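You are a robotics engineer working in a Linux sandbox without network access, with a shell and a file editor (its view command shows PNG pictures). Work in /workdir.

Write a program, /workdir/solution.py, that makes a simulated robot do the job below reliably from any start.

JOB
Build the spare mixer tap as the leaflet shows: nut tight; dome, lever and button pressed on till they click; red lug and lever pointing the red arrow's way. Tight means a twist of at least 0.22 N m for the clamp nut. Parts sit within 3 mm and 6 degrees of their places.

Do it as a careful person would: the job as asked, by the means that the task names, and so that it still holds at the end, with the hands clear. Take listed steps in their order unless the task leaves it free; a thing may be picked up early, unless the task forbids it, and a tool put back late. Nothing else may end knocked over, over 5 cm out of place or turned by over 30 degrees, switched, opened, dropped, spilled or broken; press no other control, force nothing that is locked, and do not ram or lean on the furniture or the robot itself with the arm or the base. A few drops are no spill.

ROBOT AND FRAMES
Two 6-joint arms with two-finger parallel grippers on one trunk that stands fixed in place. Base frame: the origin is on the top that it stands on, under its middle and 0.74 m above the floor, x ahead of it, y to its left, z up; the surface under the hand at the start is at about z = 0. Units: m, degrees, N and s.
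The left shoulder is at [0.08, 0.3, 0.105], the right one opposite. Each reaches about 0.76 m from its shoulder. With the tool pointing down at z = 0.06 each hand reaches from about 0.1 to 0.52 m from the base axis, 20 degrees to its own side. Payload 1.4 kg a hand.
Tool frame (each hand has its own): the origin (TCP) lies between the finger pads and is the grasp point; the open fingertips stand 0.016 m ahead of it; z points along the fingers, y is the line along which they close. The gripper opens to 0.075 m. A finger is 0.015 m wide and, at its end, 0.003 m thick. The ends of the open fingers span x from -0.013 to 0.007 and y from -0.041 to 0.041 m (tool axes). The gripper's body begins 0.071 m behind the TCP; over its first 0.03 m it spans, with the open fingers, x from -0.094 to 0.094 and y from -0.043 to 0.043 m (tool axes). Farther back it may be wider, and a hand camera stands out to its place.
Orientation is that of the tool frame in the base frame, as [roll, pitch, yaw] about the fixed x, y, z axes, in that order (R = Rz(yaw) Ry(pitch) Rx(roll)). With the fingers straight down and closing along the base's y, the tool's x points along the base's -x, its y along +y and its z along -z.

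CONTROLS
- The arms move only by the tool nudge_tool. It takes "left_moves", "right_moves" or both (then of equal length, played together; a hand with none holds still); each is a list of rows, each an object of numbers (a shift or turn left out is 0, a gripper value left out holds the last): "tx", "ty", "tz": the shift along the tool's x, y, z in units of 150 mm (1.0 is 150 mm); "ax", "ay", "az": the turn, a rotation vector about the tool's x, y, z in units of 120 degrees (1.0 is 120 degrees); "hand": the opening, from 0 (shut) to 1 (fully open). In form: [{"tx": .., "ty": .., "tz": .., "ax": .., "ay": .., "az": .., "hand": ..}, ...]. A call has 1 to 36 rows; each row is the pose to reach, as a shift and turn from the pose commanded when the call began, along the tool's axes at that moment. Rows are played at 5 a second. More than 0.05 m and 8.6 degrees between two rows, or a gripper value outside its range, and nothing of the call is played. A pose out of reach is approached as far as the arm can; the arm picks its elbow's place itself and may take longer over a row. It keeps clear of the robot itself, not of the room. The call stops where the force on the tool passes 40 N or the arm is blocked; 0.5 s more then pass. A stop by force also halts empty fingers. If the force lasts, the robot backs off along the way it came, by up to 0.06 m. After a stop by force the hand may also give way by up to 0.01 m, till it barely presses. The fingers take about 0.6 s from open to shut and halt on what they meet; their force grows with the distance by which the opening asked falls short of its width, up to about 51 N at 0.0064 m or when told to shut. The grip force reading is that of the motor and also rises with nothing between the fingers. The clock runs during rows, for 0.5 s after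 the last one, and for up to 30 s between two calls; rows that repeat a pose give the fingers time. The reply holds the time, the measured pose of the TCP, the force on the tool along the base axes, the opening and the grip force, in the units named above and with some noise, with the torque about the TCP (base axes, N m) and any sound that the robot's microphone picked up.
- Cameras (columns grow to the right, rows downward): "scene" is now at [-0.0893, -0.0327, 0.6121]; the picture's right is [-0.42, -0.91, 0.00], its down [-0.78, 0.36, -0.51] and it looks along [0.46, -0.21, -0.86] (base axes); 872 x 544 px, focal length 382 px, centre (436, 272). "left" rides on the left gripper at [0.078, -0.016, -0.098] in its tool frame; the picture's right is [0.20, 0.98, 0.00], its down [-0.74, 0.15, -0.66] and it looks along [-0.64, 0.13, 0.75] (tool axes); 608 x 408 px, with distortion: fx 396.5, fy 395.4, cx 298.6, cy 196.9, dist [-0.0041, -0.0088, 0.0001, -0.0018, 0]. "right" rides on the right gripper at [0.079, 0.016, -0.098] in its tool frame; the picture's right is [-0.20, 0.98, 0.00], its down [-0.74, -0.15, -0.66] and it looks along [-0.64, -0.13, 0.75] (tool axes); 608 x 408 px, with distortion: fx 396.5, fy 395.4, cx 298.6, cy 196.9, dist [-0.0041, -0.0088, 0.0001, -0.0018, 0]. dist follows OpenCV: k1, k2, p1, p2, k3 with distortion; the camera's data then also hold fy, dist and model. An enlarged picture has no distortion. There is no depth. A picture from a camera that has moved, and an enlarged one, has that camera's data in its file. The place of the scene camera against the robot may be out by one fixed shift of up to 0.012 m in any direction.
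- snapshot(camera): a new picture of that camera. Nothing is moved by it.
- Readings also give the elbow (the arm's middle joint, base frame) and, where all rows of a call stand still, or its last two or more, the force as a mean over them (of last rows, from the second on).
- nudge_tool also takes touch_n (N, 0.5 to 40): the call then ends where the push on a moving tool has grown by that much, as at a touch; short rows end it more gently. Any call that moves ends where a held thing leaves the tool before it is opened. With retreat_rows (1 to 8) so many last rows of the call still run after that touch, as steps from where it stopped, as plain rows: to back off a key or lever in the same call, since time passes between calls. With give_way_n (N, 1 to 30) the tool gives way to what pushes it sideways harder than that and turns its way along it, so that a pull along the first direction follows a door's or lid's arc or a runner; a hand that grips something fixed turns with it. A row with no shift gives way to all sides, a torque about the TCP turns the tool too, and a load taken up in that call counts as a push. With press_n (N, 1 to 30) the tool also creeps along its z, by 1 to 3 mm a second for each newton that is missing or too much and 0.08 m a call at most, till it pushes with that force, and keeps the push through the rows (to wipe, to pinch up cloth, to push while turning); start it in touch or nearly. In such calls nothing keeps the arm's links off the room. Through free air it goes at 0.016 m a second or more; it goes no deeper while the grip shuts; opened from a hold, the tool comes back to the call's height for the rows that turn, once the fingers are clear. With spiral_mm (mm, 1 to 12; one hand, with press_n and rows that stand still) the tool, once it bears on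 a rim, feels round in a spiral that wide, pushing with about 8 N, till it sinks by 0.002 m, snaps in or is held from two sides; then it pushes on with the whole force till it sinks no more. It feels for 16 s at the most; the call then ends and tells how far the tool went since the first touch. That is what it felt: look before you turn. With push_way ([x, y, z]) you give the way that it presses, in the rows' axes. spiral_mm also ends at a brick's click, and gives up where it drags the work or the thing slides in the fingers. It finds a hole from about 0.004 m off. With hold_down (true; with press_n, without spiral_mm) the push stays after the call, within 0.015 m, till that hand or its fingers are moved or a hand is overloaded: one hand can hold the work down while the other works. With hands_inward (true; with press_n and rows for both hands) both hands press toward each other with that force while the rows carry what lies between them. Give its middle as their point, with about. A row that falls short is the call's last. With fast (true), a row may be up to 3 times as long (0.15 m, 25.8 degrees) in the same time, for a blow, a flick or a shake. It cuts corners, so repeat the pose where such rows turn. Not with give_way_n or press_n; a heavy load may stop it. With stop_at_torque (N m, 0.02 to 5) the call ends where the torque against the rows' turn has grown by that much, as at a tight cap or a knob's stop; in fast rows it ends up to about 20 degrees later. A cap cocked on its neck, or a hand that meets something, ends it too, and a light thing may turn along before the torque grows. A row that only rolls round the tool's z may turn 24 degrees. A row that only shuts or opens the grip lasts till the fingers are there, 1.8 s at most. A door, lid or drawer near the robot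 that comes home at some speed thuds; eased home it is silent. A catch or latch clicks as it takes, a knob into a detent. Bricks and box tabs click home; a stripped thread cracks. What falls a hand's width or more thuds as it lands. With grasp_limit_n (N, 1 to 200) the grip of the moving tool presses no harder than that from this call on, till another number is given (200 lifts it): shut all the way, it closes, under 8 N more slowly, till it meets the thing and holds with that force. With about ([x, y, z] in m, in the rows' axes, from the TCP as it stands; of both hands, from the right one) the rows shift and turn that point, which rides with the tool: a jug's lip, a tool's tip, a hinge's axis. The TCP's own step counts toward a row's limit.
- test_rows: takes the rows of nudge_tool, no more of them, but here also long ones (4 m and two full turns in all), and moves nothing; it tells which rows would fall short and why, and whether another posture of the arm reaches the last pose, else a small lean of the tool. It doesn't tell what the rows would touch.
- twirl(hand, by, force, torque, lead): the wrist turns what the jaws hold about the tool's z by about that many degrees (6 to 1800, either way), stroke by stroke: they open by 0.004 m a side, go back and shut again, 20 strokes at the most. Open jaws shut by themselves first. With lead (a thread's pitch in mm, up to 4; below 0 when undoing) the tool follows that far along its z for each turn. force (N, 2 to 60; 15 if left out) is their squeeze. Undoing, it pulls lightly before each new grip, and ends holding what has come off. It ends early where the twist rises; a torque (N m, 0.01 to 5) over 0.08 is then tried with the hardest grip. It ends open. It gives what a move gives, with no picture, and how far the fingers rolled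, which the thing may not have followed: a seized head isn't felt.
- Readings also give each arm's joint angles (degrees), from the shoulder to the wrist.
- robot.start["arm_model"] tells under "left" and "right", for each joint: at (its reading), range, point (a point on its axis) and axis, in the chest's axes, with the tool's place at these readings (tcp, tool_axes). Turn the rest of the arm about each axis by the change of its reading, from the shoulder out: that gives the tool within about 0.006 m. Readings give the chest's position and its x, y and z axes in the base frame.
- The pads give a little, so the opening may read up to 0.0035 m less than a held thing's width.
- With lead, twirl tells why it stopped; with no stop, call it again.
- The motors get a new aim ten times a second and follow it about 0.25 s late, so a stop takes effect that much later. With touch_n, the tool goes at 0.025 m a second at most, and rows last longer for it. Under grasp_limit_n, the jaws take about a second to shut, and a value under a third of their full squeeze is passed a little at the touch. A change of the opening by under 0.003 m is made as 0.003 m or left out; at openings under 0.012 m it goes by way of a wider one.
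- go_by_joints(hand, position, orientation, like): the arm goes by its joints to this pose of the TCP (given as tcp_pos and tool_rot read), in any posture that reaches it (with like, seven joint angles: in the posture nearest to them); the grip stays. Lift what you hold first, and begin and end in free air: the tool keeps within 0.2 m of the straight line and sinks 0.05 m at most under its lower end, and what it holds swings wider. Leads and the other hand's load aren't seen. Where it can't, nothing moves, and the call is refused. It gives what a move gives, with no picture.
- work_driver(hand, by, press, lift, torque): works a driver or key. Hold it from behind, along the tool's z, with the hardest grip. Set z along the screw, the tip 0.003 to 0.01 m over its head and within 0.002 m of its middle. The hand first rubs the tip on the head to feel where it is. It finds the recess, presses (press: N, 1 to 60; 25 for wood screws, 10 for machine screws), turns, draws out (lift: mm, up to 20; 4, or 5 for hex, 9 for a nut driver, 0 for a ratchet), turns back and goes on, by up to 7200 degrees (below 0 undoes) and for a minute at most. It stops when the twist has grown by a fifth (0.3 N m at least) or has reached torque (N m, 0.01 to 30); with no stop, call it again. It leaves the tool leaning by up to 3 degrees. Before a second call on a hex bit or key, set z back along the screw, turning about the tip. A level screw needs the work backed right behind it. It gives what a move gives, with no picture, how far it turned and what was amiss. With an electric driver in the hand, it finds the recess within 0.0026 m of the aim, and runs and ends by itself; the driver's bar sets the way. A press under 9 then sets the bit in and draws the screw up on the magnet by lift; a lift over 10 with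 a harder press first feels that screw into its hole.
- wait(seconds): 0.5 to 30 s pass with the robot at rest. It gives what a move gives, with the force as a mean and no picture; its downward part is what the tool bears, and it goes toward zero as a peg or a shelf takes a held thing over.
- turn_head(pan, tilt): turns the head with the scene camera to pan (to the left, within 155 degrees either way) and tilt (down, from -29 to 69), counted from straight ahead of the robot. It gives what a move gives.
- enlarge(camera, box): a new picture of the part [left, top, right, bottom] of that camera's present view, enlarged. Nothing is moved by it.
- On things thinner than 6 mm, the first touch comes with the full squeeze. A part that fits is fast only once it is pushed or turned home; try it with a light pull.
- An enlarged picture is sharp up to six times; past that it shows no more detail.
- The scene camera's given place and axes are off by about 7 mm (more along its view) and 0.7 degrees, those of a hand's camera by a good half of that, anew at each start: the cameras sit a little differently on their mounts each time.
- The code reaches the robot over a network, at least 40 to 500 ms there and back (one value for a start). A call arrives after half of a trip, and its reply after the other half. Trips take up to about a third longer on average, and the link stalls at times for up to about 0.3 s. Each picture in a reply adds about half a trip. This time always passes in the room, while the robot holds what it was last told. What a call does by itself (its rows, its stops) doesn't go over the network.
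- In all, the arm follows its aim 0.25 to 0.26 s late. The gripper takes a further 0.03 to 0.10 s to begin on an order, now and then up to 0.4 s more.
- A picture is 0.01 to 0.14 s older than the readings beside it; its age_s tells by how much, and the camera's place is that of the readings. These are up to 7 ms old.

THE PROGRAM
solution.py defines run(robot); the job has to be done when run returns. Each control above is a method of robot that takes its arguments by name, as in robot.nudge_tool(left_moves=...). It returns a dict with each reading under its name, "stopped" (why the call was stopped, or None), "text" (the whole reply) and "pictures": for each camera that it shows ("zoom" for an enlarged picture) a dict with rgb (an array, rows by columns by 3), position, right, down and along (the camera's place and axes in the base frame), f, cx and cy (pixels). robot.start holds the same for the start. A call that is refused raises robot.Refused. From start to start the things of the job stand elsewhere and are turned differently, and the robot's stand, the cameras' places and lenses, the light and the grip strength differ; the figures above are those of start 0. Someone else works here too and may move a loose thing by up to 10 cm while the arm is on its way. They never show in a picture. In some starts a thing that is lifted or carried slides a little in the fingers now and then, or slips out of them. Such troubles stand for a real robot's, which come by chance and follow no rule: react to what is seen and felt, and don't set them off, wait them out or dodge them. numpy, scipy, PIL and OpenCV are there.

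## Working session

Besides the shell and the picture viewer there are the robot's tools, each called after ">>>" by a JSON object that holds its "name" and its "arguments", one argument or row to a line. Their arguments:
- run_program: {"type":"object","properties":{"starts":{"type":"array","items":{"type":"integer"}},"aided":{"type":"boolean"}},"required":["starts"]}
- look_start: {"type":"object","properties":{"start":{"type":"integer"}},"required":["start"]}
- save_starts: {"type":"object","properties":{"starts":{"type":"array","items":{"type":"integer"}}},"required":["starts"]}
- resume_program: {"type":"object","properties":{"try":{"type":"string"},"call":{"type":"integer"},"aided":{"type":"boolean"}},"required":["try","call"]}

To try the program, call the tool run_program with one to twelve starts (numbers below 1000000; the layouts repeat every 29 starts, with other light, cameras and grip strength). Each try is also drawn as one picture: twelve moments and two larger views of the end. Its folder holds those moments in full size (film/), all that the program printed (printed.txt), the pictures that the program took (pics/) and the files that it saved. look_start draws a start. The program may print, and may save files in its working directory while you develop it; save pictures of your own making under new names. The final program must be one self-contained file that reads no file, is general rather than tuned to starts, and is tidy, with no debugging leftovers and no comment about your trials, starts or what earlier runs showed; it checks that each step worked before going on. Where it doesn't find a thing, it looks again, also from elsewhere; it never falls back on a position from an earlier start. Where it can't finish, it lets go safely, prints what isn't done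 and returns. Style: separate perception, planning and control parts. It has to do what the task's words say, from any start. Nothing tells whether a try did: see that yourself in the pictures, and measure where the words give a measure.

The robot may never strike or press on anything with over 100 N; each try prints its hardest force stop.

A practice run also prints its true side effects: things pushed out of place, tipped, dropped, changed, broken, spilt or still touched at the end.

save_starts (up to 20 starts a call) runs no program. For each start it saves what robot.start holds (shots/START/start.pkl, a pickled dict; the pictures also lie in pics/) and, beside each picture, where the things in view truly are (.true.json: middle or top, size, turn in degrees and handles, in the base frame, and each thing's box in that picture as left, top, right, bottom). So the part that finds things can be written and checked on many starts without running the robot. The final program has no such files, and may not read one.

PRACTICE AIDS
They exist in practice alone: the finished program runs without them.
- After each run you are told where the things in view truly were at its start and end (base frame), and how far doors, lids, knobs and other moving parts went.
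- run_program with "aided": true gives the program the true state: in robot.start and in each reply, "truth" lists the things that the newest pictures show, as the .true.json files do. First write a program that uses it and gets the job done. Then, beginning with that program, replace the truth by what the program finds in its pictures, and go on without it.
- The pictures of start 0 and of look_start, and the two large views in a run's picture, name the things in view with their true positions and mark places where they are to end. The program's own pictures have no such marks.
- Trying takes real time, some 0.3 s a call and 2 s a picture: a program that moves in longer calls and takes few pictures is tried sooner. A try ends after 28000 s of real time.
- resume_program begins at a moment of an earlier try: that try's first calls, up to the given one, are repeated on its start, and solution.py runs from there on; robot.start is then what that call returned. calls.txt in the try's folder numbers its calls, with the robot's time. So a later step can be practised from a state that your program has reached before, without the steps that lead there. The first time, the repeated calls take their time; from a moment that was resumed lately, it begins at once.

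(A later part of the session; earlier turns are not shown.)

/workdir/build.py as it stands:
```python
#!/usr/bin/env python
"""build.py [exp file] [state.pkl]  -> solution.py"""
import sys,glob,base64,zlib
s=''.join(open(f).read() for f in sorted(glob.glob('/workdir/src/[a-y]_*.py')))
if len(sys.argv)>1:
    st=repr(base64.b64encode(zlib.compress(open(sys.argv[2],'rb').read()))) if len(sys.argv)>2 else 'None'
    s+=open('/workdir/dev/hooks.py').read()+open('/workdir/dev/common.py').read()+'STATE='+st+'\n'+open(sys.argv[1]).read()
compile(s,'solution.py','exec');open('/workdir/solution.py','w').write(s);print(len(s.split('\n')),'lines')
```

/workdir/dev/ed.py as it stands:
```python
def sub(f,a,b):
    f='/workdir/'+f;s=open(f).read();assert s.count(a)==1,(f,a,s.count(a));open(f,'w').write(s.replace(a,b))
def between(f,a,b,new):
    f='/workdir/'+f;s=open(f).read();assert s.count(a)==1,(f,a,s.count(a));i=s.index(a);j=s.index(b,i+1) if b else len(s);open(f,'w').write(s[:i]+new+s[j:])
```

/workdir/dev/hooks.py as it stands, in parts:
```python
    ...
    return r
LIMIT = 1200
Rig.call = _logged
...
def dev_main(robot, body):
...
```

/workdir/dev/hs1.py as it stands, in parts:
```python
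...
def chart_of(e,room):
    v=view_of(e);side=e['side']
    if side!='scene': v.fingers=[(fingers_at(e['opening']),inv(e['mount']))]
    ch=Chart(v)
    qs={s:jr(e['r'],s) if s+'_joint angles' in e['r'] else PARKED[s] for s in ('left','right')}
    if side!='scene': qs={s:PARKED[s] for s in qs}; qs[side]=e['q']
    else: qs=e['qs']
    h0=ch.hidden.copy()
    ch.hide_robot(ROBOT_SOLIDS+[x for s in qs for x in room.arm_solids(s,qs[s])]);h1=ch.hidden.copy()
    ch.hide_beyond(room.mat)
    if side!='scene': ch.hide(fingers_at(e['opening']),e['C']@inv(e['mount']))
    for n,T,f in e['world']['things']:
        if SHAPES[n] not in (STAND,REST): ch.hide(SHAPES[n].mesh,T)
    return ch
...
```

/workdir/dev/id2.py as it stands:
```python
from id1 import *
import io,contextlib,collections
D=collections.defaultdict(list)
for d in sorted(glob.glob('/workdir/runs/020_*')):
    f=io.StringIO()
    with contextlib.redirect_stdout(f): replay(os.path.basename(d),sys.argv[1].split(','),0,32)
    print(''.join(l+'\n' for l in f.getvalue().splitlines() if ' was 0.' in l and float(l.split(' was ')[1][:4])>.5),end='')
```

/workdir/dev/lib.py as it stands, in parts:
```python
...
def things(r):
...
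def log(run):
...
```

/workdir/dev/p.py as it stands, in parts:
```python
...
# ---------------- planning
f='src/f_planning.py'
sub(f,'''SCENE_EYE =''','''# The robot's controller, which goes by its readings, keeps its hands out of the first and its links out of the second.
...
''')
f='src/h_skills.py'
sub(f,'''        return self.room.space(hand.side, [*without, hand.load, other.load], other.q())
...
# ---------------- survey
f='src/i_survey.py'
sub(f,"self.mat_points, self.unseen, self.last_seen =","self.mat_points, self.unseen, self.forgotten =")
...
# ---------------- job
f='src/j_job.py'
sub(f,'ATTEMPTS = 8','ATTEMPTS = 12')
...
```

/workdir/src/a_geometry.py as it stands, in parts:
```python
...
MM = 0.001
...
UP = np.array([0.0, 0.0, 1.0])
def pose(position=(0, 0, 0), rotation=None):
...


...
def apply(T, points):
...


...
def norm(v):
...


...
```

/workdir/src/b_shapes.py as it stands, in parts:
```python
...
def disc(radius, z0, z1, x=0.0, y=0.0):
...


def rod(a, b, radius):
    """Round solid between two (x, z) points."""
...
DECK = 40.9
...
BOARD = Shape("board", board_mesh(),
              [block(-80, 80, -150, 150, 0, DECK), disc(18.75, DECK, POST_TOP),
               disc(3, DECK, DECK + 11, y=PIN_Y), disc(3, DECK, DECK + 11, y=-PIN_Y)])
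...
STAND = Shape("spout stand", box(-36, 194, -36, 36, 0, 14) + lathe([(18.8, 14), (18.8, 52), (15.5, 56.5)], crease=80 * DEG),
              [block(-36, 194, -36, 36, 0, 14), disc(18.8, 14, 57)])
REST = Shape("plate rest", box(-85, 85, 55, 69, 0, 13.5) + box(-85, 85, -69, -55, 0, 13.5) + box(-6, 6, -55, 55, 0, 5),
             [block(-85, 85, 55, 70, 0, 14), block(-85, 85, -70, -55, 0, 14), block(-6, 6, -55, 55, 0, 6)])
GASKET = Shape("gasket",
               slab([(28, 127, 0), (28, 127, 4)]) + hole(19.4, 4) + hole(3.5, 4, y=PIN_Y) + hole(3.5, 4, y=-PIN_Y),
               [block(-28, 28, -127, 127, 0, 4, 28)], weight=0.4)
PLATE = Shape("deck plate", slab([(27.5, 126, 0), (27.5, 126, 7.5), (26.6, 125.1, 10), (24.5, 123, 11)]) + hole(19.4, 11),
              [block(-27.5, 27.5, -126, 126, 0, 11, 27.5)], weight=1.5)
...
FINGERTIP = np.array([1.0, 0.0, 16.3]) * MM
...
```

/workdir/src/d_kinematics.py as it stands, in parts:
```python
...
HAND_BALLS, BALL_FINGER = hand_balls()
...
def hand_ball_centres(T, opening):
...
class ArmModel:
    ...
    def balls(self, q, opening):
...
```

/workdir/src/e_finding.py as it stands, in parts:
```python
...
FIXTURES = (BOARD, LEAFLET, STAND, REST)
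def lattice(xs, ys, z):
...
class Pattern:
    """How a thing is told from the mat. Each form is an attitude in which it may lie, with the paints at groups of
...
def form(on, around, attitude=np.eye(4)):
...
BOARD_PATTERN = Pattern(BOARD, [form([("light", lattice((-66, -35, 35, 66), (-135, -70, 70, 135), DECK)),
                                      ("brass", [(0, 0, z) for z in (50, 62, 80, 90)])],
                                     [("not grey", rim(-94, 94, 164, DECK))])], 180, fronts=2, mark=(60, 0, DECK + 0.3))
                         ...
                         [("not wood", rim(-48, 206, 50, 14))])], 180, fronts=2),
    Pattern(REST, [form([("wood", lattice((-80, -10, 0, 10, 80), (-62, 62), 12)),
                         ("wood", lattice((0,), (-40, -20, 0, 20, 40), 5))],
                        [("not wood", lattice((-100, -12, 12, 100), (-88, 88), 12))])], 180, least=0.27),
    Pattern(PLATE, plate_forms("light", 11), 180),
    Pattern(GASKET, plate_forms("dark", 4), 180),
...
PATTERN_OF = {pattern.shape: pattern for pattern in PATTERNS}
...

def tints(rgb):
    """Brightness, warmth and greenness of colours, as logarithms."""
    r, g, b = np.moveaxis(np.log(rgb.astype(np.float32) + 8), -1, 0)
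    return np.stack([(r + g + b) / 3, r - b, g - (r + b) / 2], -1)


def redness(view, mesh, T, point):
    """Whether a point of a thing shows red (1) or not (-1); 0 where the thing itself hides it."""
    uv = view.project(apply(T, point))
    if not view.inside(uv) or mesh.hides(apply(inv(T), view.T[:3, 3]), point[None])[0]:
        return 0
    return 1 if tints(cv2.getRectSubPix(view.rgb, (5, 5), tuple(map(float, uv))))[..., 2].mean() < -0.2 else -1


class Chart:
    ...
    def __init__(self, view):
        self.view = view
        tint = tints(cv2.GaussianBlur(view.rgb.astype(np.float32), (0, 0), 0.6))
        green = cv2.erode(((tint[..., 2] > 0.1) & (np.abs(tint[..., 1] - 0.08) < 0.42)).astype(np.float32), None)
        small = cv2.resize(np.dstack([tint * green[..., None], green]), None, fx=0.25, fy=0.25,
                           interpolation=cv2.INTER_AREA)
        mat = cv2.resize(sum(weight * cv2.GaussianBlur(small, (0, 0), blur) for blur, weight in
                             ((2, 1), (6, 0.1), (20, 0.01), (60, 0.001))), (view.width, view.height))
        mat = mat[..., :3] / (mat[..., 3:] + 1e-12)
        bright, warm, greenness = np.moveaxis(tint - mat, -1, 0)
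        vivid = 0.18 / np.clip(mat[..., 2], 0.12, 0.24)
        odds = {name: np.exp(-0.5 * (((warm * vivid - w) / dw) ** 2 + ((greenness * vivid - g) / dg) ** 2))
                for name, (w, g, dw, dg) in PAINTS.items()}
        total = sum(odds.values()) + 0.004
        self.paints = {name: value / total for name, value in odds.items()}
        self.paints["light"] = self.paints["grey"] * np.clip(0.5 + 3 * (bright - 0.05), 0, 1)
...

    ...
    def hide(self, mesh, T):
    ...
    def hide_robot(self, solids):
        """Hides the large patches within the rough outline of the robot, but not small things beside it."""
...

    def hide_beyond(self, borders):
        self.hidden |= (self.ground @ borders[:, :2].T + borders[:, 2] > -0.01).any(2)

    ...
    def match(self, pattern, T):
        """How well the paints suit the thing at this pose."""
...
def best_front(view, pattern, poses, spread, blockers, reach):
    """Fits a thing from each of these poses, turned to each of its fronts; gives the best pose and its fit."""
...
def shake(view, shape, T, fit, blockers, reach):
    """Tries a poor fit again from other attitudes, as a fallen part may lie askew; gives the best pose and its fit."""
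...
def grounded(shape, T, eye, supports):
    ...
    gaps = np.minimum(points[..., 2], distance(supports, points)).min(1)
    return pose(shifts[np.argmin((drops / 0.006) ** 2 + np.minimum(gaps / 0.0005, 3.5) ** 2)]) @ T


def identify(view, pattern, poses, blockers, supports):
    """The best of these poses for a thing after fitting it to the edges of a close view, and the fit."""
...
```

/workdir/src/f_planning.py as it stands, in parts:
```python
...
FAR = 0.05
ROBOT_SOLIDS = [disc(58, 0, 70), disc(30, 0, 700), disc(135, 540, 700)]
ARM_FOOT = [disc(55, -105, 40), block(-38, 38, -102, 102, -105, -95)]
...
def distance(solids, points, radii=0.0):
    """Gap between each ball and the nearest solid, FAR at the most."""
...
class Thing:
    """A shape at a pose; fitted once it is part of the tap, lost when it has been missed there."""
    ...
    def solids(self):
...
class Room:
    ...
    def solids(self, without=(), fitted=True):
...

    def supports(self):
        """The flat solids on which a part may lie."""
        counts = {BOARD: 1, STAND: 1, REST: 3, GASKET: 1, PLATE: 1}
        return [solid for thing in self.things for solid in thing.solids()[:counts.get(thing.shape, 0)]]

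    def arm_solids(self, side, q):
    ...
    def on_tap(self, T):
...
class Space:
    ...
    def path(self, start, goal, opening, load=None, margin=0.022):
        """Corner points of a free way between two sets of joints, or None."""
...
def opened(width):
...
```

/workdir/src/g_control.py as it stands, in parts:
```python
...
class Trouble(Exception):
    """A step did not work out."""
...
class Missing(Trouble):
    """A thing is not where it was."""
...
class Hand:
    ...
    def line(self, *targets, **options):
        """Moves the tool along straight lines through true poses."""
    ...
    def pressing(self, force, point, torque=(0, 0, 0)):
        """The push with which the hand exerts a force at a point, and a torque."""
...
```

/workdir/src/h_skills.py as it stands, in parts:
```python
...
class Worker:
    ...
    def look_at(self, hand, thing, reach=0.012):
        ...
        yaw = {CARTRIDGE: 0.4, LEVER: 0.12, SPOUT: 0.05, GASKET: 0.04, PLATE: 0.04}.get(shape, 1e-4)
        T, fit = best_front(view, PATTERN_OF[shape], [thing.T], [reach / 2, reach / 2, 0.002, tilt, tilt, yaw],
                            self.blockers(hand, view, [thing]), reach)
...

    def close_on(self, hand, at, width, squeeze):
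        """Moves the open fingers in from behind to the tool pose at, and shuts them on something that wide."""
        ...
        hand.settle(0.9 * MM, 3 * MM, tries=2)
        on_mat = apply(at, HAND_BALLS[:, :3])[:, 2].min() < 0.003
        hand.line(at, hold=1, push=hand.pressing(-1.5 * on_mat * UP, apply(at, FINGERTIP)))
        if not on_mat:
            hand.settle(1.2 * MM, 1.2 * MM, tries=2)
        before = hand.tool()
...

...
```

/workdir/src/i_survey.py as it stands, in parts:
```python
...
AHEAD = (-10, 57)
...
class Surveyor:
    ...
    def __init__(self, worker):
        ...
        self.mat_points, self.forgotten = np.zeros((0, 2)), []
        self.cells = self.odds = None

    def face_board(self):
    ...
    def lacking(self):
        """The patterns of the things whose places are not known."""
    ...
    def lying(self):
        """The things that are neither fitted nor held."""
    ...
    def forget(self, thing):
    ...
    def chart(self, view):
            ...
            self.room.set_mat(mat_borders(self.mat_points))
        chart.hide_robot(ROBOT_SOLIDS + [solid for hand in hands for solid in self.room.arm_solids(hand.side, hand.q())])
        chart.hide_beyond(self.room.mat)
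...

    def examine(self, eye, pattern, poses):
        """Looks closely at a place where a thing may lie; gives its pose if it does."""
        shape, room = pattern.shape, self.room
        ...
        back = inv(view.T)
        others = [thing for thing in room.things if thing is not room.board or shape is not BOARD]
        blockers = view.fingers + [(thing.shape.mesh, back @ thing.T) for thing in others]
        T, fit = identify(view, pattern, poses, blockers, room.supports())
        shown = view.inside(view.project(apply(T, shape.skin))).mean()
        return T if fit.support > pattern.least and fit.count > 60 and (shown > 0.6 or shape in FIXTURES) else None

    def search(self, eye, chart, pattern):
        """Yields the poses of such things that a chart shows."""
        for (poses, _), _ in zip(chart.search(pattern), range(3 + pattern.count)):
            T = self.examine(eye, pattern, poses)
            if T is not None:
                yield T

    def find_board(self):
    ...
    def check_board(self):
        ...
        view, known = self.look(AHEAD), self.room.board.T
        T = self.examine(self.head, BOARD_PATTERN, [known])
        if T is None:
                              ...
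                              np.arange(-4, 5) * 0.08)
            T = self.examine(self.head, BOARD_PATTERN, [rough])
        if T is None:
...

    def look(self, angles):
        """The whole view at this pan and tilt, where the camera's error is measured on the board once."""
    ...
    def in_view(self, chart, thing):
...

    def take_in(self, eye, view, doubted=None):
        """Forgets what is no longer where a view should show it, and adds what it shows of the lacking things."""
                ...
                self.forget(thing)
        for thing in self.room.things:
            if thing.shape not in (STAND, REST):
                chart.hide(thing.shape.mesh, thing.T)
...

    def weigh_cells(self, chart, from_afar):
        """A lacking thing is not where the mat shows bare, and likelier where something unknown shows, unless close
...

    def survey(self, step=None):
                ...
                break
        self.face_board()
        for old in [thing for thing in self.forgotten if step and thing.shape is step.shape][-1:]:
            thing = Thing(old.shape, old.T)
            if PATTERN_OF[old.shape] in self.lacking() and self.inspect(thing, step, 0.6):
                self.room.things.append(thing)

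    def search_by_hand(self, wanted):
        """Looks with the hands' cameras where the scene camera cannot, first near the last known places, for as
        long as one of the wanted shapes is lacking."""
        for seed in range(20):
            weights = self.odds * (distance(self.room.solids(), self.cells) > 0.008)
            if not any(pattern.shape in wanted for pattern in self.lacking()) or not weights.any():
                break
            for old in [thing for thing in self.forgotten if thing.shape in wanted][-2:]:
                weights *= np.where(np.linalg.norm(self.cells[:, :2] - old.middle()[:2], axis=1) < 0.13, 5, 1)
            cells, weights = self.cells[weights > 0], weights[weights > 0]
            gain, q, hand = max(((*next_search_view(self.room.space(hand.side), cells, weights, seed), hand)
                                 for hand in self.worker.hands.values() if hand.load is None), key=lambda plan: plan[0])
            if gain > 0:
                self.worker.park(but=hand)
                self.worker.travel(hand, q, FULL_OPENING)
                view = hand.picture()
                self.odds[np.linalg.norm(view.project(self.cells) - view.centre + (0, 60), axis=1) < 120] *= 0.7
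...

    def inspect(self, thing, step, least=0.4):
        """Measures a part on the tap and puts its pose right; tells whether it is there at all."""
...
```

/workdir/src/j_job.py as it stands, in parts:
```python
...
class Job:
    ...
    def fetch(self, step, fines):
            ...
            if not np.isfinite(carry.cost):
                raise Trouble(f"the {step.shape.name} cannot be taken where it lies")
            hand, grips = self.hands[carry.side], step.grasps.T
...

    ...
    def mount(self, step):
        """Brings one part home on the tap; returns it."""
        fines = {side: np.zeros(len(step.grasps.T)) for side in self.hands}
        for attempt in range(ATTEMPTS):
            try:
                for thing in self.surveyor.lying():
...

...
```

View /tmp/m.png

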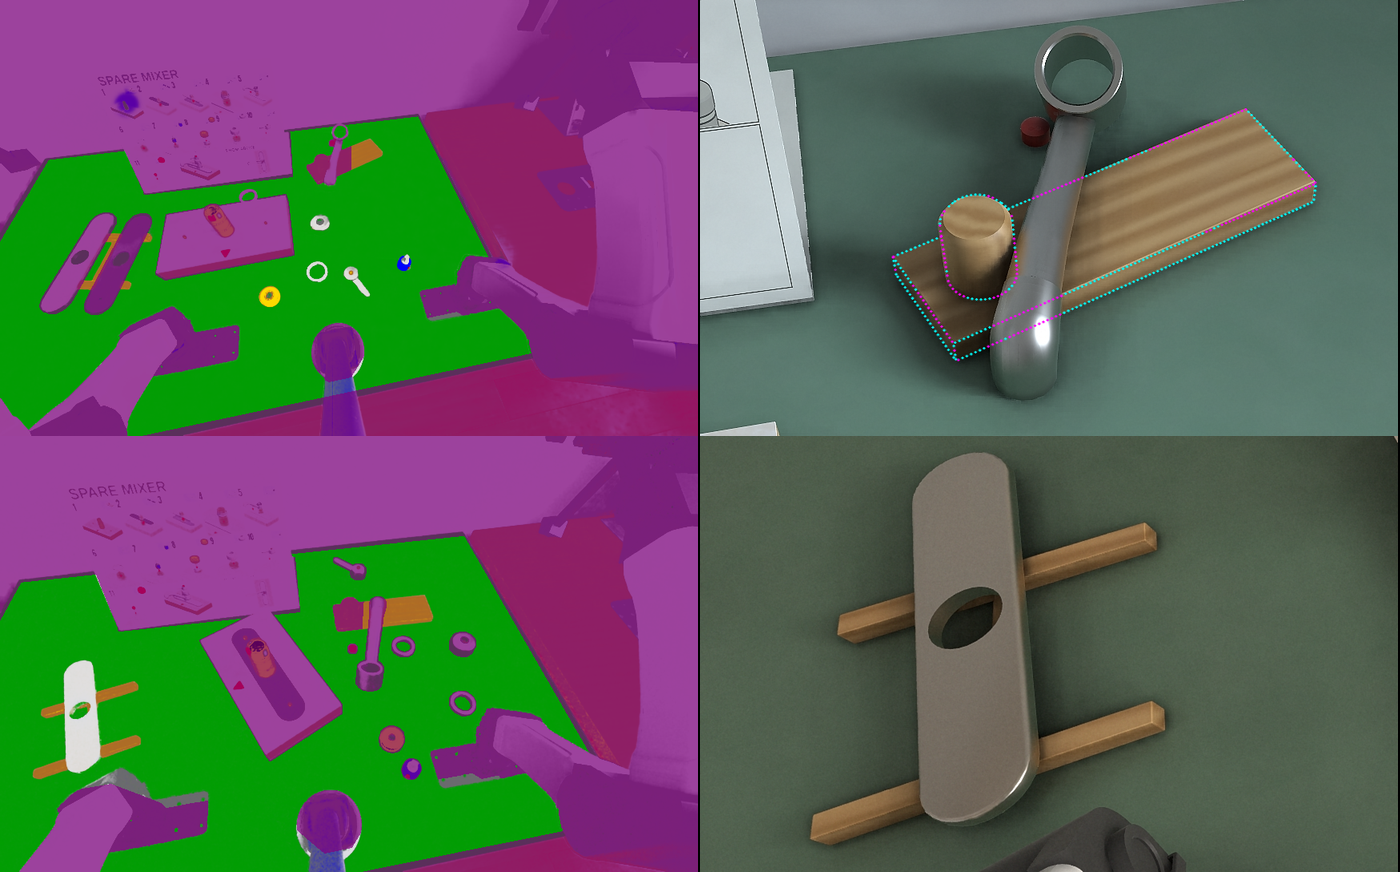

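```bash
cd /workdir; python - <<'EOF'
import sys; sys.path.insert(0,'dev')
from ed import *
sub('src/f_planning.py','ROBOT_SOLIDS = [disc(58, 0, 70), disc(30, 0, 700), disc(135, 540, 700)]',
 'TRUNK_FOOT = disc(58, 0, 70)\nROBOT_SOLIDS = [TRUNK_FOOT, disc(30, 0, 700), rod((0, 50), (-130, 560), 30), disc(110, 520, 700, x=-110)]')
sub('src/i_survey.py','chart.hide_robot(ROBOT_SOLIDS + [solid','chart.hide_robot([TRUNK_FOOT] + [solid')
sub('dev/hs1.py','ch.hide_robot(ROBOT_SOLIDS+[','ch.hide_robot([TRUNK_FOOT]+[')
between('src/e_finding.py','    Pattern(REST,','    Pattern(PLATE','''    Pattern(REST, [form([("wood", points) for points in shown], [("not wood", lattice((-100, -12, 12, 100), (-88, 88), 12))])
                   for shown in ((lattice((-80, -10, 0, 10, 80), (-62, 62), 12), lattice((0,), (-40, -20, 0, 20, 40), 5)),
                                 (lattice((-80, -60, -40, 40, 60, 80), (-62, 62), 12),))], 180, least=0.27),
''')
sub('src/i_survey.py','''    def examine(self, eye, pattern, poses):
        """Looks closely at a place where a thing may lie; gives its pose if it does."""''','''    def examine(self, eye, pattern, poses, itself=None):
        """Looks closely at a place where a thing may lie; gives its pose if it does."""''')
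sub('src/i_survey.py','''        others = [thing for thing in room.things if thing is not room.board or shape is not BOARD]
        blockers = view.fingers + [(thing.shape.mesh, back @ thing.T) for thing in others]
        T, fit = identify(view, pattern, poses, blockers, room.supports())
''','''        blockers = view.fingers + [(thing.shape.mesh, back @ thing.T) for thing in room.things if thing is not itself]
        T, fit = identify(view, pattern, poses, blockers, room.supports(itself))
''')
sub('src/i_survey.py','T = self.examine(self.head, BOARD_PATTERN, [known])','T = self.examine(self.head, BOARD_PATTERN, [known], self.room.board)')
sub('src/i_survey.py','T = self.examine(self.head, BOARD_PATTERN, [rough])','T = self.examine(self.head, BOARD_PATTERN, [rough], self.room.board)')
sub('src/f_planning.py','''    def supports(self):
        """The flat solids on which a part may lie."""
        counts = {BOARD: 1, STAND: 1, REST: 3, GASKET: 1, PLATE: 1}
        return [solid for thing in self.things for solid in thing.solids()[:counts.get(thing.shape, 0)]]
''','''    def supports(self, but=None):
        """The flat solids on which a part may lie."""
        counts = {BOARD: 1, STAND: 1, REST: 3, GASKET: 1, PLATE: 1}
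        return [solid for thing in self.things if thing is not but for solid in thing.solids()[:counts.get(thing.shape, 0)]]
''')
between('src/i_survey.py','    def take_in(self','        for thing in self.room.things:\n            if thing.shape not in (STAND','''    def recheck(self, chart, doubted):
        """Measures anew the things whose paints do not show where they should, and those of the doubted shape."""
        for thing in self.lying():
            pattern = PATTERN_OF[thing.shape]
            if not self.room.on_tap(thing.T) and self.in_view(chart, thing) \\
                    and (thing.shape is doubted or chart.match(pattern, thing.T) < 0.58):
                T = self.examine(self.head, pattern, [thing.T], thing)
                if T is None:
                    self.forget(thing)
                else:
                    thing.T = T

    def take_in(self, eye, view, doubted=None):
        """Forgets what is no longer where a view should show it, and adds what it shows of the lacking things."""
        chart = self.chart(view)
        if eye is self.head:
            self.recheck(chart, doubted)
''')
EOF
grep -n "def match" -A10 src/e_finding.py | head -14; cd dev; python id2.py 'spout' | grep "42\|45" | cut -c5-150; cat det2.py | head -60
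```

```text
191:    def match(self, pattern, T):
192-        """How well the paints suit the thing at this pose."""
193-        image = functools.cache(self.image)
194-
195-        def sample(paint, point):
196-            uv = self.view.project(point)
197-            return image(paint)[round(uv[1]), round(uv[0])] if self.view.inside(uv) else self.unknown(paint)
198-
199-        return max(likeness(form_, T, sample) for form_ in pattern.forms)
200-
201-    def mat_points(self):
start29 14 spout was 0.78 now 0.78 228 [ 422. -640.   23.] z0 13.0 yaw -64 tilt 31 | truth (array([ 420., -645.,   23.]), 30) 1.0s
start33 14 spout was 0.82 now 0.82 259 [ 439. -328.   20.] z0 23.4 yaw -174 tilt 89 | truth (array([ 432., -342.,   21.]), 90) 1.0s
start41 14 spout was 0.91 now 0.91 327 [ 422. -392.   24.] z0 14.1 yaw -179 tilt 31 | truth (array([ 410., -390.,   24.]), 31) 0.9s
start42 14 spout was 0.93 now 0.93 326 [517. -79.  27.] z0 19.3 yaw 161 tilt 32 | truth (array([528., -77.,  27.]), 32) 1.0s
start45 14 spout was 0.83 now 0.83 254 [457. 130.  24.] z0 14.0 yaw 42 tilt 31 | truth (array([461., 133.,  23.]), 30) 1.0s
start48 14 spout was 0.93 now 0.93 304 [ 314. -461.   24.] z0 13.6 yaw -98 tilt 31 | truth (array([ 318., -455.,   23.]), 30) 1.0s
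start55 14 spout was 0.87 now 0.87 307 [ 427. -304.   30.] z0 9.8 yaw 101 tilt 25 | truth (array([ 439., -302.,   31.]), 25) 1.0s
from fake import *
class FakeHand:
    def __init__(s,side):s.side=side;s.load=None;s.arm=ArmModel(side,np.eye(4))
    def q(s):return PARKED[s.side]
    def tool(s):return s.arm.tool(s.q())
    def opening(s):return .075
class W:pass
def report(room,truth):
    G=[t for t in truth if t.shape is BOARD][0].T@inv(room.board.T);out=[]
    for th in room.things:
        c=[t for t in truth if t.shape is th.shape]
        if not c:out.append('?'+th.shape.name);continue
        m=apply(G,th.middle());tr=min(c,key=lambda t:norm(t.middle()-m));d=(m-tr.middle())*1e3;dy=wrap(yaw_of(G@th.T)-yaw_of(tr.T))/DEG
        if th.shape in(RING,NUT,DOME,BUTTON):dy=0
        if th.shape in(PLATE,GASKET,REST):dy=(dy+90)%180-90
        if norm(d)>4 or abs(dy)>3:out.append('%s %s %.0f'%(th.shape.name,d.round(0),dy))
    return 'G %s '%(untwist(G)*U6)[[0,1,5]].round(1)+'; '.join(out)
if __name__=='__main__':
  _id=identify
  for s in map(int,sys.argv[1:]):
    w=W();w.rig=rig=FakeRig(s);w.head=Head(rig);w.room=Room();w.hands={k:FakeHand(k) for k in ARM_BASES};w.room.arms={k:h.arm for k,h in w.hands.items()}
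    S=Surveyor(w);t0=time.time();sup=[]
    import lib
    def idn(v,p,*a):
        T,f=_id(v,p,*a);sup.append('%s%d'%(p.shape.name.split()[-1][:3],f.support*100));return T,f
    lib.identify=idn
    S.survey();print(s,'%.0fs'%(time.time()-t0),' '.join(sup),'| lack',[p.shape.name for p in S.lacking()],len(S.unseen),report(w.room,rig.truth));sup.clear()
    S.survey(leaflet_steps()[2]);print('    again',' '.join(sup),'| lack',[p.shape.name for p in S.lacking()])
```

```bash
cd /workdir; python - <<'EOF'
import sys; sys.path.insert(0,'dev')
from ed import *
sub('src/e_finding.py','''        tint = tints(cv2.GaussianBlur(view.rgb.astype(np.float32), (0, 0), 0.6))
''','''        tint = tints(view.rgb, 0.6)
''')
between('src/e_finding.py','def tints(rgb):','def redness(','''def tints(rgb, blur):
    """Brightness, warmth and greenness of a picture's colours, as logarithms."""
    r, g, b = np.moveaxis(np.log(cv2.GaussianBlur(rgb.astype(np.float32), (0, 0), blur) + 8), -1, 0)
    return np.stack([(r + g + b) / 3, r - b, g - (r + b) / 2], -1)


''')
sub('src/e_finding.py','tints(cv2.getRectSubPix(view.rgb, (5, 5), tuple(map(float, uv))))[..., 2]','tints(cv2.getRectSubPix(view.rgb, (5, 5), tuple(map(float, uv))), 0.3)[..., 2]')
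sub('src/e_finding.py','''    def hide_beyond(self, borders):''','''    def keep_changes(self, before):
        """Takes for mat all that looks as it did in an earlier view from the same place."""
        change = tints(self.view.rgb, 0.8) - tints(before.rgb, 0.8)
        changed = np.clip((np.linalg.norm(change - np.median(change, axis=(0, 1)), axis=2) - 0.05) / 0.06, 0, 1)
        self.paints = {name: changed * paint + (name == "mat") * (1 - changed) for name, paint in self.paints.items()}

    def hide_beyond(self, borders):''')
between('src/i_survey.py','    def take_in(self','    def weigh_cells','''    def add_found(self, eye, chart, patterns):
        for pattern in patterns:
            for T in self.search(eye, chart, pattern):
                self.room.things.append(Thing(pattern.shape, T))
                if pattern.shape not in (STAND, REST):
                    chart.hide(pattern.shape.mesh, T)
                if pattern not in self.lacking():
                    break

    def take_in(self, eye, view, doubted=None):
        """Forgets what is no longer where a view should show it, and adds what it shows of the lacking things."""
        chart = self.chart(view)
        if eye is self.head:
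            self.recheck(chart, doubted)
        for thing in self.room.things:
            if thing.shape not in (STAND, REST):
                chart.hide(thing.shape.mesh, thing.T)
        self.add_found(eye, chart, self.lacking())
        self.weigh_cells(chart, eye is self.head)

''')
between('src/i_survey.py','''        self.face_board()
        for old in [thing for thing in self.forgotten if step''','    def search_by_hand','''        self.face_board()
        for old in [thing for thing in self.forgotten if step and thing.shape is step.shape][-1:]:
            self.trace_back(Thing(old.shape, old.T), step)

    def remember(self):
        """Keeps a view of the room as it is, against which a fallen part will stand out."""
        self.before = self.look(AHEAD)

    def trace_back(self, thing, step):
        """Looks for a part that does not show on the mat: on the tap, where it last was, and on the other things."""
        pattern = PATTERN_OF[thing.shape]
        if pattern not in self.lacking():
            return
        T = thing.T if self.inspect(thing, step, 0.6) else self.examine(self.head, pattern, [thing.T])
        if T is not None:
            self.room.things.append(Thing(thing.shape, T))
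        elif self.before is not None:
            chart = self.chart(self.look(AHEAD))
            chart.keep_changes(self.before)
            self.add_found(self.head, chart, [pattern])

''')
sub('src/i_survey.py','self.cells = self.odds = None','self.cells = self.odds = self.before = None')
sub('src/i_survey.py','''            T = self.examine(eye, pattern, poses)
            if T is not None:
                yield T
''','''            T = self.examine(eye, pattern, poses + self.on_deck(chart.view, pattern.shape, poses))
            if T is not None:
                yield T

    def on_deck(self, view, shape, poses):
        """The poses on top of the board that look much like these on the mat."""
        if shape in FIXTURES:
            return []
        rays = [view.T[:3, 3] - apply(T, shape.middle) for T in poses]
        poses = [pose(ray * DECK * MM / ray[2]) @ T for ray, T in zip(rays, poses)]
        return [T for T in poses if distance(self.room.board.solids()[:1], apply(T, shape.middle)[None])[0] < shape.top]
''')
sub('src/j_job.py','''        fines = {side: np.zeros(len(step.grasps.T)) for side in self.hands}
''','''        fines = {side: np.zeros(len(step.grasps.T)) for side in self.hands}
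        self.surveyor.remember()
''')
between('src/h_skills.py','        T, fit = best_front(view, PATTERN_OF[shape], [thing.T]','    def close_on','''        blockers = self.blockers(hand, view, [thing])
        T, fit = best_front(view, PATTERN_OF[shape], [thing.T], [reach / 2, reach / 2, 0.002, tilt, tilt, yaw],
                            blockers, reach)
        if fit.support < 0.55 and not thing.fitted:
            T, fit = shake(view, shape, T, fit, blockers, reach)
        if fit.support < 0.45:
            thing.lost = not thing.fitted
            raise Missing(f"the {shape.name} is not where it was")
        return T

''')
sub('src/h_skills.py','''        on_mat = apply(at, HAND_BALLS[:, :3])[:, 2].min() < 0.003
        hand.line(at, hold=1, push=hand.pressing(-1.5 * on_mat * UP, apply(at, FINGERTIP)))
        if not on_mat:
''','''        balls = hand_ball_centres(at, opened(width))
        touches = min(balls[:, 2].min(), distance(self.room.board.solids()[:1], balls).min()) < 0.003
        hand.line(at, hold=1, push=hand.pressing(-1.5 * touches * UP, apply(at, FINGERTIP)))
        if not touches:
''')
sub('src/j_job.py','''                raise Trouble(f"the {step.shape.name} cannot be taken where it lies")''','''                thing.lost = True
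                raise Trouble(f"the {step.shape.name} cannot be taken where it lies")''')
sub('dev/det2.py','len(S.unseen)','(S.odds>0).sum(),(S.odds>1).sum()')
EOF
grep -n "tints(" src/*.py; cd dev; cat fake.py; time python det2.py 0 13 26 4 2>&1 | cut -c1-250
```

```text
src/e_finding.py:100:def tints(rgb, blur):
src/e_finding.py:111:    return 1 if tints(cv2.getRectSubPix(view.rgb, (5, 5), tuple(map(float, uv))), 0.3)[..., 2].mean() < -0.2 else -1
src/e_finding.py:119:        tint = tints(view.rgb, 0.6)
src/e_finding.py:163:        change = tints(self.view.rgb, 0.8) - tints(before.rgb, 0.8)
from lib import *
class FakeRig:
    def __init__(self,s):
        self.d=pickle.load(open(f'/workdir/dev/set/{s}.pkl','rb'));self.s=s;self.big={};self.at=(-10,57);self.count=0
        self.truth=[thing_of(t) for t in self.d['truth']];e=self.d['views'][self.at];self.lenses={'scene':View(dict(e['j'],rgb=e['whole']))}
    def call(self,name,**a):
        if name=='turn_head':
            self.at=min(self.d['views'],key=lambda k:abs(k[0]-a['pan'])*(1 if k[0]==-10 else .3 if abs(a['pan']+10)>5 else 9));return
        e=self.d['views'][self.at];j=e['j'];self.count+=1
        if name=='snapshot':return dict(pictures=dict(scene=dict(j,rgb=e['whole'])))
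        if self.at not in self.big:self.big[self.at]=cv2.imread(f'/workdir/dev/set/{self.s}_{self.at[0]}.jpg')[:,:,::-1]
        l,t,r,b=a['box'];n=e['n'];k=872/(r-l);c=self.big[self.at][t*n:b*n,l*n:r*n]
        im=cv2.resize(c,(872,round((b-t)*k)),interpolation=cv2.INTER_AREA if k<n else cv2.INTER_CUBIC)
        return dict(pictures=dict(zoom=dict(j,rgb=im,f=j['f']*k,fy=j['f']*im.shape[0]/(b-t),cx=(j['cx']-l)*k,cy=(j['cy']-t)*im.shape[0]/(b-t))))
    picture=Rig.picture
def true_head(s):
    rig=FakeRig(s);h=Head(rig);board=[t for t in rig.truth if t.shape is BOARD][0]
    for rough in (True,False):
        v=h.picture(apply(board.T,BOARD.skin));seen,fit=sight_board(v,board,[],rough);h.errors[h.angles]=inv(v.told)@board.T@inv(seen)
    return rig,h
0 9s boa93 lea75 sta75 res45 pla95 gas91 spo75 nut92 car83 but96 lev88 dom78 rin77 | lack ['bearing ring'] 551 74 G [-4.9 -7.6 -0.5] 
    again boa93 rin77 | lack ['bearing ring']
Traceback (most recent call last):
  File "/workdir/dev/det2.py", line 21, in <module>
    w=W();w.rig=rig=FakeRig(s);w.head=Head(rig);w.room=Room();w.hands={k:FakeHand(k) for k in ARM_BASES};w.room.arms={k:h.arm for k,h in w.hands.items()}
                    ~~~~~~~^^^
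  File "/workdir/dev/fake.py", line 4, in __init__
    self.d=pickle.load(open(f'/workdir/dev/set/{s}.pkl','rb'));self.s=s;self.big={};self.at=(-10,57);self.count=0
                       ~~~~^^^^^^^^^^^^^^^^^^^^^^^^^^^^^^^^^^
FileNotFoundError: [Errno 2] No such file or directory: '/workdir/dev/set/13.pkl'
real	0m11.314s
user	0m18.092s
sys	0m0.356s
```

```bash
cd /workdir/dev; S=$(ls set/*.pkl | sed 's/[^0-9]//g' | sort -n | tr '\n' ' '); echo $S; time python det2.py $S 2>&1 | cut -c1-250 | grep -v "again boa.. rin.. rin.. | lack \[\]"
```

```text
0 1 2 3 4 5 6 7 8 9 10 11
0 9s boa93 lea75 sta75 res45 pla95 gas91 spo75 nut92 car83 but96 lev88 dom78 rin77 | lack ['bearing ring'] 551 74 G [-4.9 -7.6 -0.5] 
    again boa93 rin77 | lack ['bearing ring']
1 8s boa92 lea77 sta75 res38 pla91 gas90 spo83 nut73 car81 but92 lev83 dom72 rin85 rin85 | lack [] 632 65 G [ 2.   2.2 -0.7] 
2 9s boa93 lea77 sta83 res47 pla83 gas89 spo88 nut80 car85 but97 lev89 dom82 rin88 rin86 | lack [] 620 84 G [-14.    8.8  -0.5] spout [-4.  1. -0.] -1; lever [-3.  3.  0.] -0
3 9s boa92 lea73 sta88 res39 pla90 gas86 spo87 nut88 car86 but95 lev85 dom85 rin85 rin86 | lack [] 668 63 G [-5.  -3.9 -0.4] 
4 9s boa84 lea74 sta89 res38 pla89 gas82 spo79 nut83 car85 but98 lev85 dom81 rin71 rin76 | lack [] 644 109 G [-15.9  -3.5   0.5] spout [ 2. -2.  0.] -99
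5 8s boa92 lea74 sta76 res39 pla90 gas82 spo87 nut93 car87 but95 lev72 dom85 rin82 rin84 | lack [] 684 80 G [-4.1 -5.9  0.1] 
6 9s boa90 lea72 sta63 res39 pla95 gas76 spo75 nut89 car85 but94 lev86 dom71 rin79 rin63 | lack [] 548 81 G [-14.5   4.   -0.3] 
7 8s boa93 lea77 sta72 res36 pla87 gas82 spo88 nut87 car79 but96 lev83 dom82 rin84 rin79 | lack [] 683 74 G [ -3.9 -14.9   0.8] spout [ 2.  4. -0.] 2
8 8s boa93 lea78 sta77 res46 pla87 gas69 spo82 nut82 car83 but97 lev90 dom73 rin78 rin79 | lack [] 664 52 G [-4.6  4.8  0.5] spout stand [4. 0. 0.] 1
9 10s boa94 lea82 sta73 res46 pla93 gas67 spo85 nut91 car82 but94 lev88 dom72 rin80 rin79 | lack [] 560 66 G [-12.1  -3.    0.4] 
10 10s boa93 lea76 sta80 res46 pla90 gas66 spo86 nut75 car82 but96 lev89 dom73 rin74 rin73 | lack [] 608 66 G [  0.7 -10.2   0.2] 
11 9s boa92 lea77 sta79 res42 pla95 gas82 spo79 nut88 car84 but94 lev86 dom72 rin80 rin82 | lack [] 542 78 G [-5.3 -4.7  0.6] spout stand [4. 1. 0.] 1
real	2m2.753s
user	3m21.083s
sys	0m3.130s
```

```bash
cd /workdir; cat > dev/exp8s.py <<'EOF'
LIMIT=250
def run(robot): dev_main(robot,whole)
EOF
python build.py dev/exp8s.py
```

```text
3042 lines
```

>>> {"name": "run_program", "arguments": {
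  "starts": [84],
  "aided": true
}}

```text
start 84: the program ran to its end; ended at 251 s after 134 calls; force stops 0; side effects: none; picture: runs/021_start84/film.png
truly, at the start (base frame, m): mixer tap body middle [0.268, 0.072, 0.064], turned -87.0 degrees; deck gasket middle [0.281, 0.328, 0.016], turned 28.0 degrees; deck plate middle [0.237, 0.409, 0.02], turned 28.0 degrees; bearing ring middle [0.106, -0.003, 0.004], turned 156.0 degrees; swivel spout middle [0.439, -0.302, 0.031], turned -168.0 degrees; bearing ring middle [0.194, -0.211, 0.004], turned 159.0 degrees; tap cartridge middle [0.392, 0.09, 0.026], turned 132.0 degrees; clamp nut middle [0.08, -0.093, 0.009], turned 143.0 degrees; dome cover middle [0.246, -0.368, 0.013], turned 125.0 degrees; lever button middle [0.272, -0.274, 0.005], turned -125.0 degrees; spout stand middle [0.42, -0.252, 0.029], turned -110.0 degrees; plate rest middle [0.259, 0.369, 0.007], turned -62.0 degrees; leaflet middle [0.539, 0.134, 0.133], turned -87.0 degrees
truly, at the end (base frame, m): mixer tap body middle [0.268, 0.072, 0.064], turned -87.0 degrees; deck gasket middle [0.269, 0.073, 0.043], turned -87.0 degrees; deck plate middle [0.269, 0.073, 0.051], turned -87.0 degrees; bearing ring middle [0.125, 0.055, 0.004], turned 47.0 degrees; swivel spout middle [0.439, -0.302, 0.031], turned -168.0 degrees; bearing ring middle [0.194, -0.211, 0.004], turned 159.0 degrees; tap cartridge middle [0.392, 0.09, 0.026], turned 132.0 degrees; clamp nut middle [0.08, -0.093, 0.009], turned 143.0 degrees; dome cover middle [0.246, -0.368, 0.013], turned 125.0 degrees; steel lever middle [0.14, -0.408, 0.017], turned 88.0 degrees; lever button middle [0.272, -0.274, 0.005], turned -125.0 degrees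; spout stand middle [0.42, -0.252, 0.029], turned -110.0 degrees; leaflet middle [0.539, 0.134, 0.133], turned -87.0 degrees
done 2 112 feel deck True | 130 bearing ring slipped out of the fingers. | EXC  time limit')
                                        ^^^^^^^^^^^^^^^^^^^^^^^^^^^^^^^^^^^^
RuntimeError: dev time limit
```

```bash
cd /workdir; grep -v "travel\|settled\|fingers miss\|tapfit\|board 0\.\|lower to\|bear " runs/021_start84/out.txt | cut -c1-170 | sed -n 1,75p
```

```text
[9 11s] front leaflet 0.77 413 [530.1  148.76   4.85] 2 1 [-6.9  -9.24  4.85 -1.01  0.07  1.51]
[10 11s] front spout stand 0.81 324 [ 449.76 -161.36    0.18] -110 0 [18.31 -8.66  0.18 -0.3   0.27 -4.66]
[11 11s] front plate rest 0.45 178 [257.98 384.5   -2.07] 119 0 [-3.02 -1.5  -2.07  0.12 -0.19 -1.15]
[12 11s] front deck plate 0.82 323 [237.83 428.36   7.73] 119 1 [-11.17  -8.64   7.73   0.69  -0.29  -1.36]
[13 11s] front gasket 0.71 297 [279.23 342.92  13.57] 119 0 [-11.77  -7.08  13.57   0.23   0.03  -1.13]
[14 11s] front spout 0.88 308 [ 458.45 -383.35   15.24] 102 25 [-8.27  6.91  2.94  4.63  0.51  4.71]
[15 11s] front clamp nut 0.74 283 [ 79.73 -79.27   8.55] -0 0 [-4.27 -0.27  8.55  0.13 -0.3  -0.  ]
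[16 11s] front cartridge 0.83 253 [387.9  103.6    2.83] 42 0 [ 5.26  0.38  2.83 -0.08 -0.2  11.66]
[17 11s] front button 0.98 174 [ 275.33 -259.97   -1.35] -0 0 [ 2.33 -0.97 -1.35 -0.15  0.03 -0.  ]
[18 11s] front lever 0.25 89 [ 262.05 -359.5    -7.2 ] 140 0 [ 1.34  4.2  -7.2   0.45  0.14  4.61]
[19 11s] front lever 0.16 58 [  76.81 -193.95   -1.68] 171 0 [-1.38 -0.46 -1.68  0.14  0.05  5.8 ]
[20 11s] front lever 0.17 59 [ 250.4  -360.77    0.33] -14 1 [ 7.59 -6.25  0.33  0.55  0.09  1.  ]
[21 11s] front lever 0.09 34 [ 193.43 -232.35   -0.63] 135 0 [-1.27 -9.64 -0.63  0.15  0.09 -0.22]
[22 11s] front dome 0.80 287 [ 244.54 -347.44    8.81] -0 1 [-7.46  7.56  8.81  0.49  0.38 -0.  ]
[23 11s] front bearing ring 0.77 317 [103.1   10.25  12.39] 0 0 [-1.9  -0.75 12.39 -0.15  0.14  0.  ]
[24 11s] front bearing ring 0.85 346 [ 191.42 -193.33   11.64] 0 0 [-3.58  2.67 11.64  0.14  0.28  0.  ]
[28 36s] front lever 0.14 50 [  75.34 -197.25    0.01] 165 0 [-2.85 -0.77  0.01  0.06  0.08  0.16]
[29 36s] front lever 0.15 53 [ 145.29 -317.72    0.34] 124 0 [ 0.77  1.97  0.34  0.3  -0.27  4.16]
[30 36s] front lever 0.55 194 [ 122.74 -397.49   -7.49] -1 1 [-2.22 -0.49 -7.49  0.56 -0.21 -1.04]
== survey [32 43s] lack [] 649 83
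[37 50s] mount [-4.1  -4.37  2.85  0.51  0.45  0.25]
[53 86s] mount [-5.39 -0.62  5.9   0.42  0.25  0.28]
== survey [64 115s] lack [] 649 83
== [65 115s] gasket [278.93 342.61  14.07] left 2.6 141 None
[67 119s] front gasket 0.93 170 [276.92 345.32  13.79] 119 0 [-2.01  2.71 -0.28  0.02  0.04 -0.14]
[73 133s] held 0.93 190 [-1.28  0.67 -0.03 -0.14  0.09 -0.07]
[73 133s] tap 1 [ 0.45 -0.8   0.32 -0.03 -0.01  0.01] True
[75 135s] held 0.95 180 [-0.27  0.03  0.6   0.02  3.23  0.05]
[75 135s] tap 1 [ 0.52 -0.07 -0.08 -0.01 -0.08 -0.04] True
[79 140s] held 0.94 178 [ 0.    0.01 -0.02 -0.04  0.03  0.04]
[79 140s] tap 1 [ 1.01  0.06 -0.32  0.04 -0.13  0.09] True
[83 145s] held 0.93 177 [ 0.03 -0.02 -0.06 -0.03  0.04 -0.01]
[83 145s] tap 1 [ 1.57  0.09 -0.5   0.02 -0.05  0.06] True
   BIAS gasket felt [ 0.53  0.29  1.14 -0.28  0.    0.08]
[94 166s] ontap gasket 0.80 299 [ -0.39  -0.54  41.62  -0.59   0.01 179.95]
   truth deck gasket [0.269, 0.073, 0.043] -87.0 0 [0.041, 0.045]
== [95 166s] deck plate [234.66 423.88  13.73] left 3.5 61 None
[97 172s] front deck plate 0.97 212 [230.75 426.85  14.53] 119 0 [-3.91  2.97  0.8   0.14  0.15  0.37]
[103 186s] held 0.91 204 [-1.14  0.83 -0.8  -0.43  0.04 -0.  ]
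[103 186s] tap 1 [ 0.5  -0.41 -0.1  -0.02 -0.03 -0.01] True
[105 188s] held 0.87 195 [-0.22  0.05  0.24 -0.2  -0.14 -0.05]
[105 188s] tap 1 [ 1.1  -0.26  0.09  0.02 -0.15  0.14] True
   [112 205s] feel True off [ 1.69  1.19 55.57  0.67  0.64  2.56] miss [-1.93  1.01 -3.99  0.66  0.65  0.06] F [-0.6 -0.9 -1.6] M [ 0.03  0.   -0.01] op 54.8 49.8
   BIAS deck plate felt [ 1.07  0.21  1.64 -0.14  0.12 -0.13]
[121 222s] ontap deck plate 0.88 318 [  0.01  -0.3   45.91   0.59  -0.13 179.87]
   truth deck plate [0.269, 0.073, 0.051] -87.0 0 [0.045, 0.056]
== [122 222s] bearing ring [106.83  10.66  -0.11] right 1.4 414 None
== [122 222s] bearing ring [ 196.56 -196.92    0.14] left 1.1 424 None
[125 232s] front bearing ring 0.96 387 [106.24   7.67   2.22] -0 0 [-0.58 -2.99  2.33 -0.19  0.02 -0.  ]
  [130 242.7] stopped in row 9 (right hand): the held thing left the tool; the commanded pose is now the measured one stopped in row 9 (right hand): the held thing left t
Trying again, as the bearing ring slipped out of the fingers.
Traceback (most recent call last):
  File "solution.py", line 2787, in mount
    home = self.worker.slide_on(hand, step, self.worker.hover(hand, step, step.snug or attempt > 1))
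                                            ~~~~~~~~~~~~~~~~~^^^^^^^^^^^^^^^^^^^^^^^^^^^^^^^^^^^^^^
  File "solution.py", line 2271, in hover
    hand.through(corners, pace=0.8 if load else 1.0, opening=opening)
    ~~~~~~~~~~~~^^^^^^^^^^^^^^^^^^^^^^^^^^^^^^^^^^^^^^^^^^^^^^^^^^^^^
  File "solution.py", line 2914, in g
    r = f(*a, **k)
  File "solution.py", line 2039, in through
    self.follow(np.vstack([np.linspace(a, b, 25) for a, b in zip(corners, corners[1:])]), hold=1, **options)
    ~~~~~~~~~~~^^^^^^^^^^^^^^^^^^^^^^^^^^^^^^^^^^^^^^^^^^^^^^^^^^^^^^^^^^^^^^^^^^^^^^^^^^^^^^^^^^^^^^^^^^^^^
  File "solution.py", line 3014, in _followed
    _follow(self,path,push,*a,**k)
    ~~~~~~~^^^^^^^^^^^^^^^^^^^^^^^
  File "solution.py", line 2036, in follow
    self.nudge(chunk, opening, **options)
    ~~~~~~~~~~^^^^^^^^^^^^^^^^^^^^^^^^^^^
  File "solution.py", line 2001, in nudge
    raise Missing(f"the {thing.shape.name} slipped out of the fingers")
<run_path>.Missing: the bearing ring slipped out of the fingers

During handling of the above exception, another exception occurred:
```

```bash
cd /workdir; python - <<'EOF'
import sys; sys.path.insert(0,'dev')
from ed import *
sub('src/e_finding.py','(drops / 0.006) ** 2 + np.minimum(gaps / 0.0005, 3.5) ** 2','(drops / 0.007) ** 2 + np.minimum(gaps / 0.0005, 4.5) ** 2')
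sub('dev/hooks.py','LIMIT = 1200','LIMIT = 1400')
EOF
python build.py dev/exp8.py
```

```text
3041 lines
```

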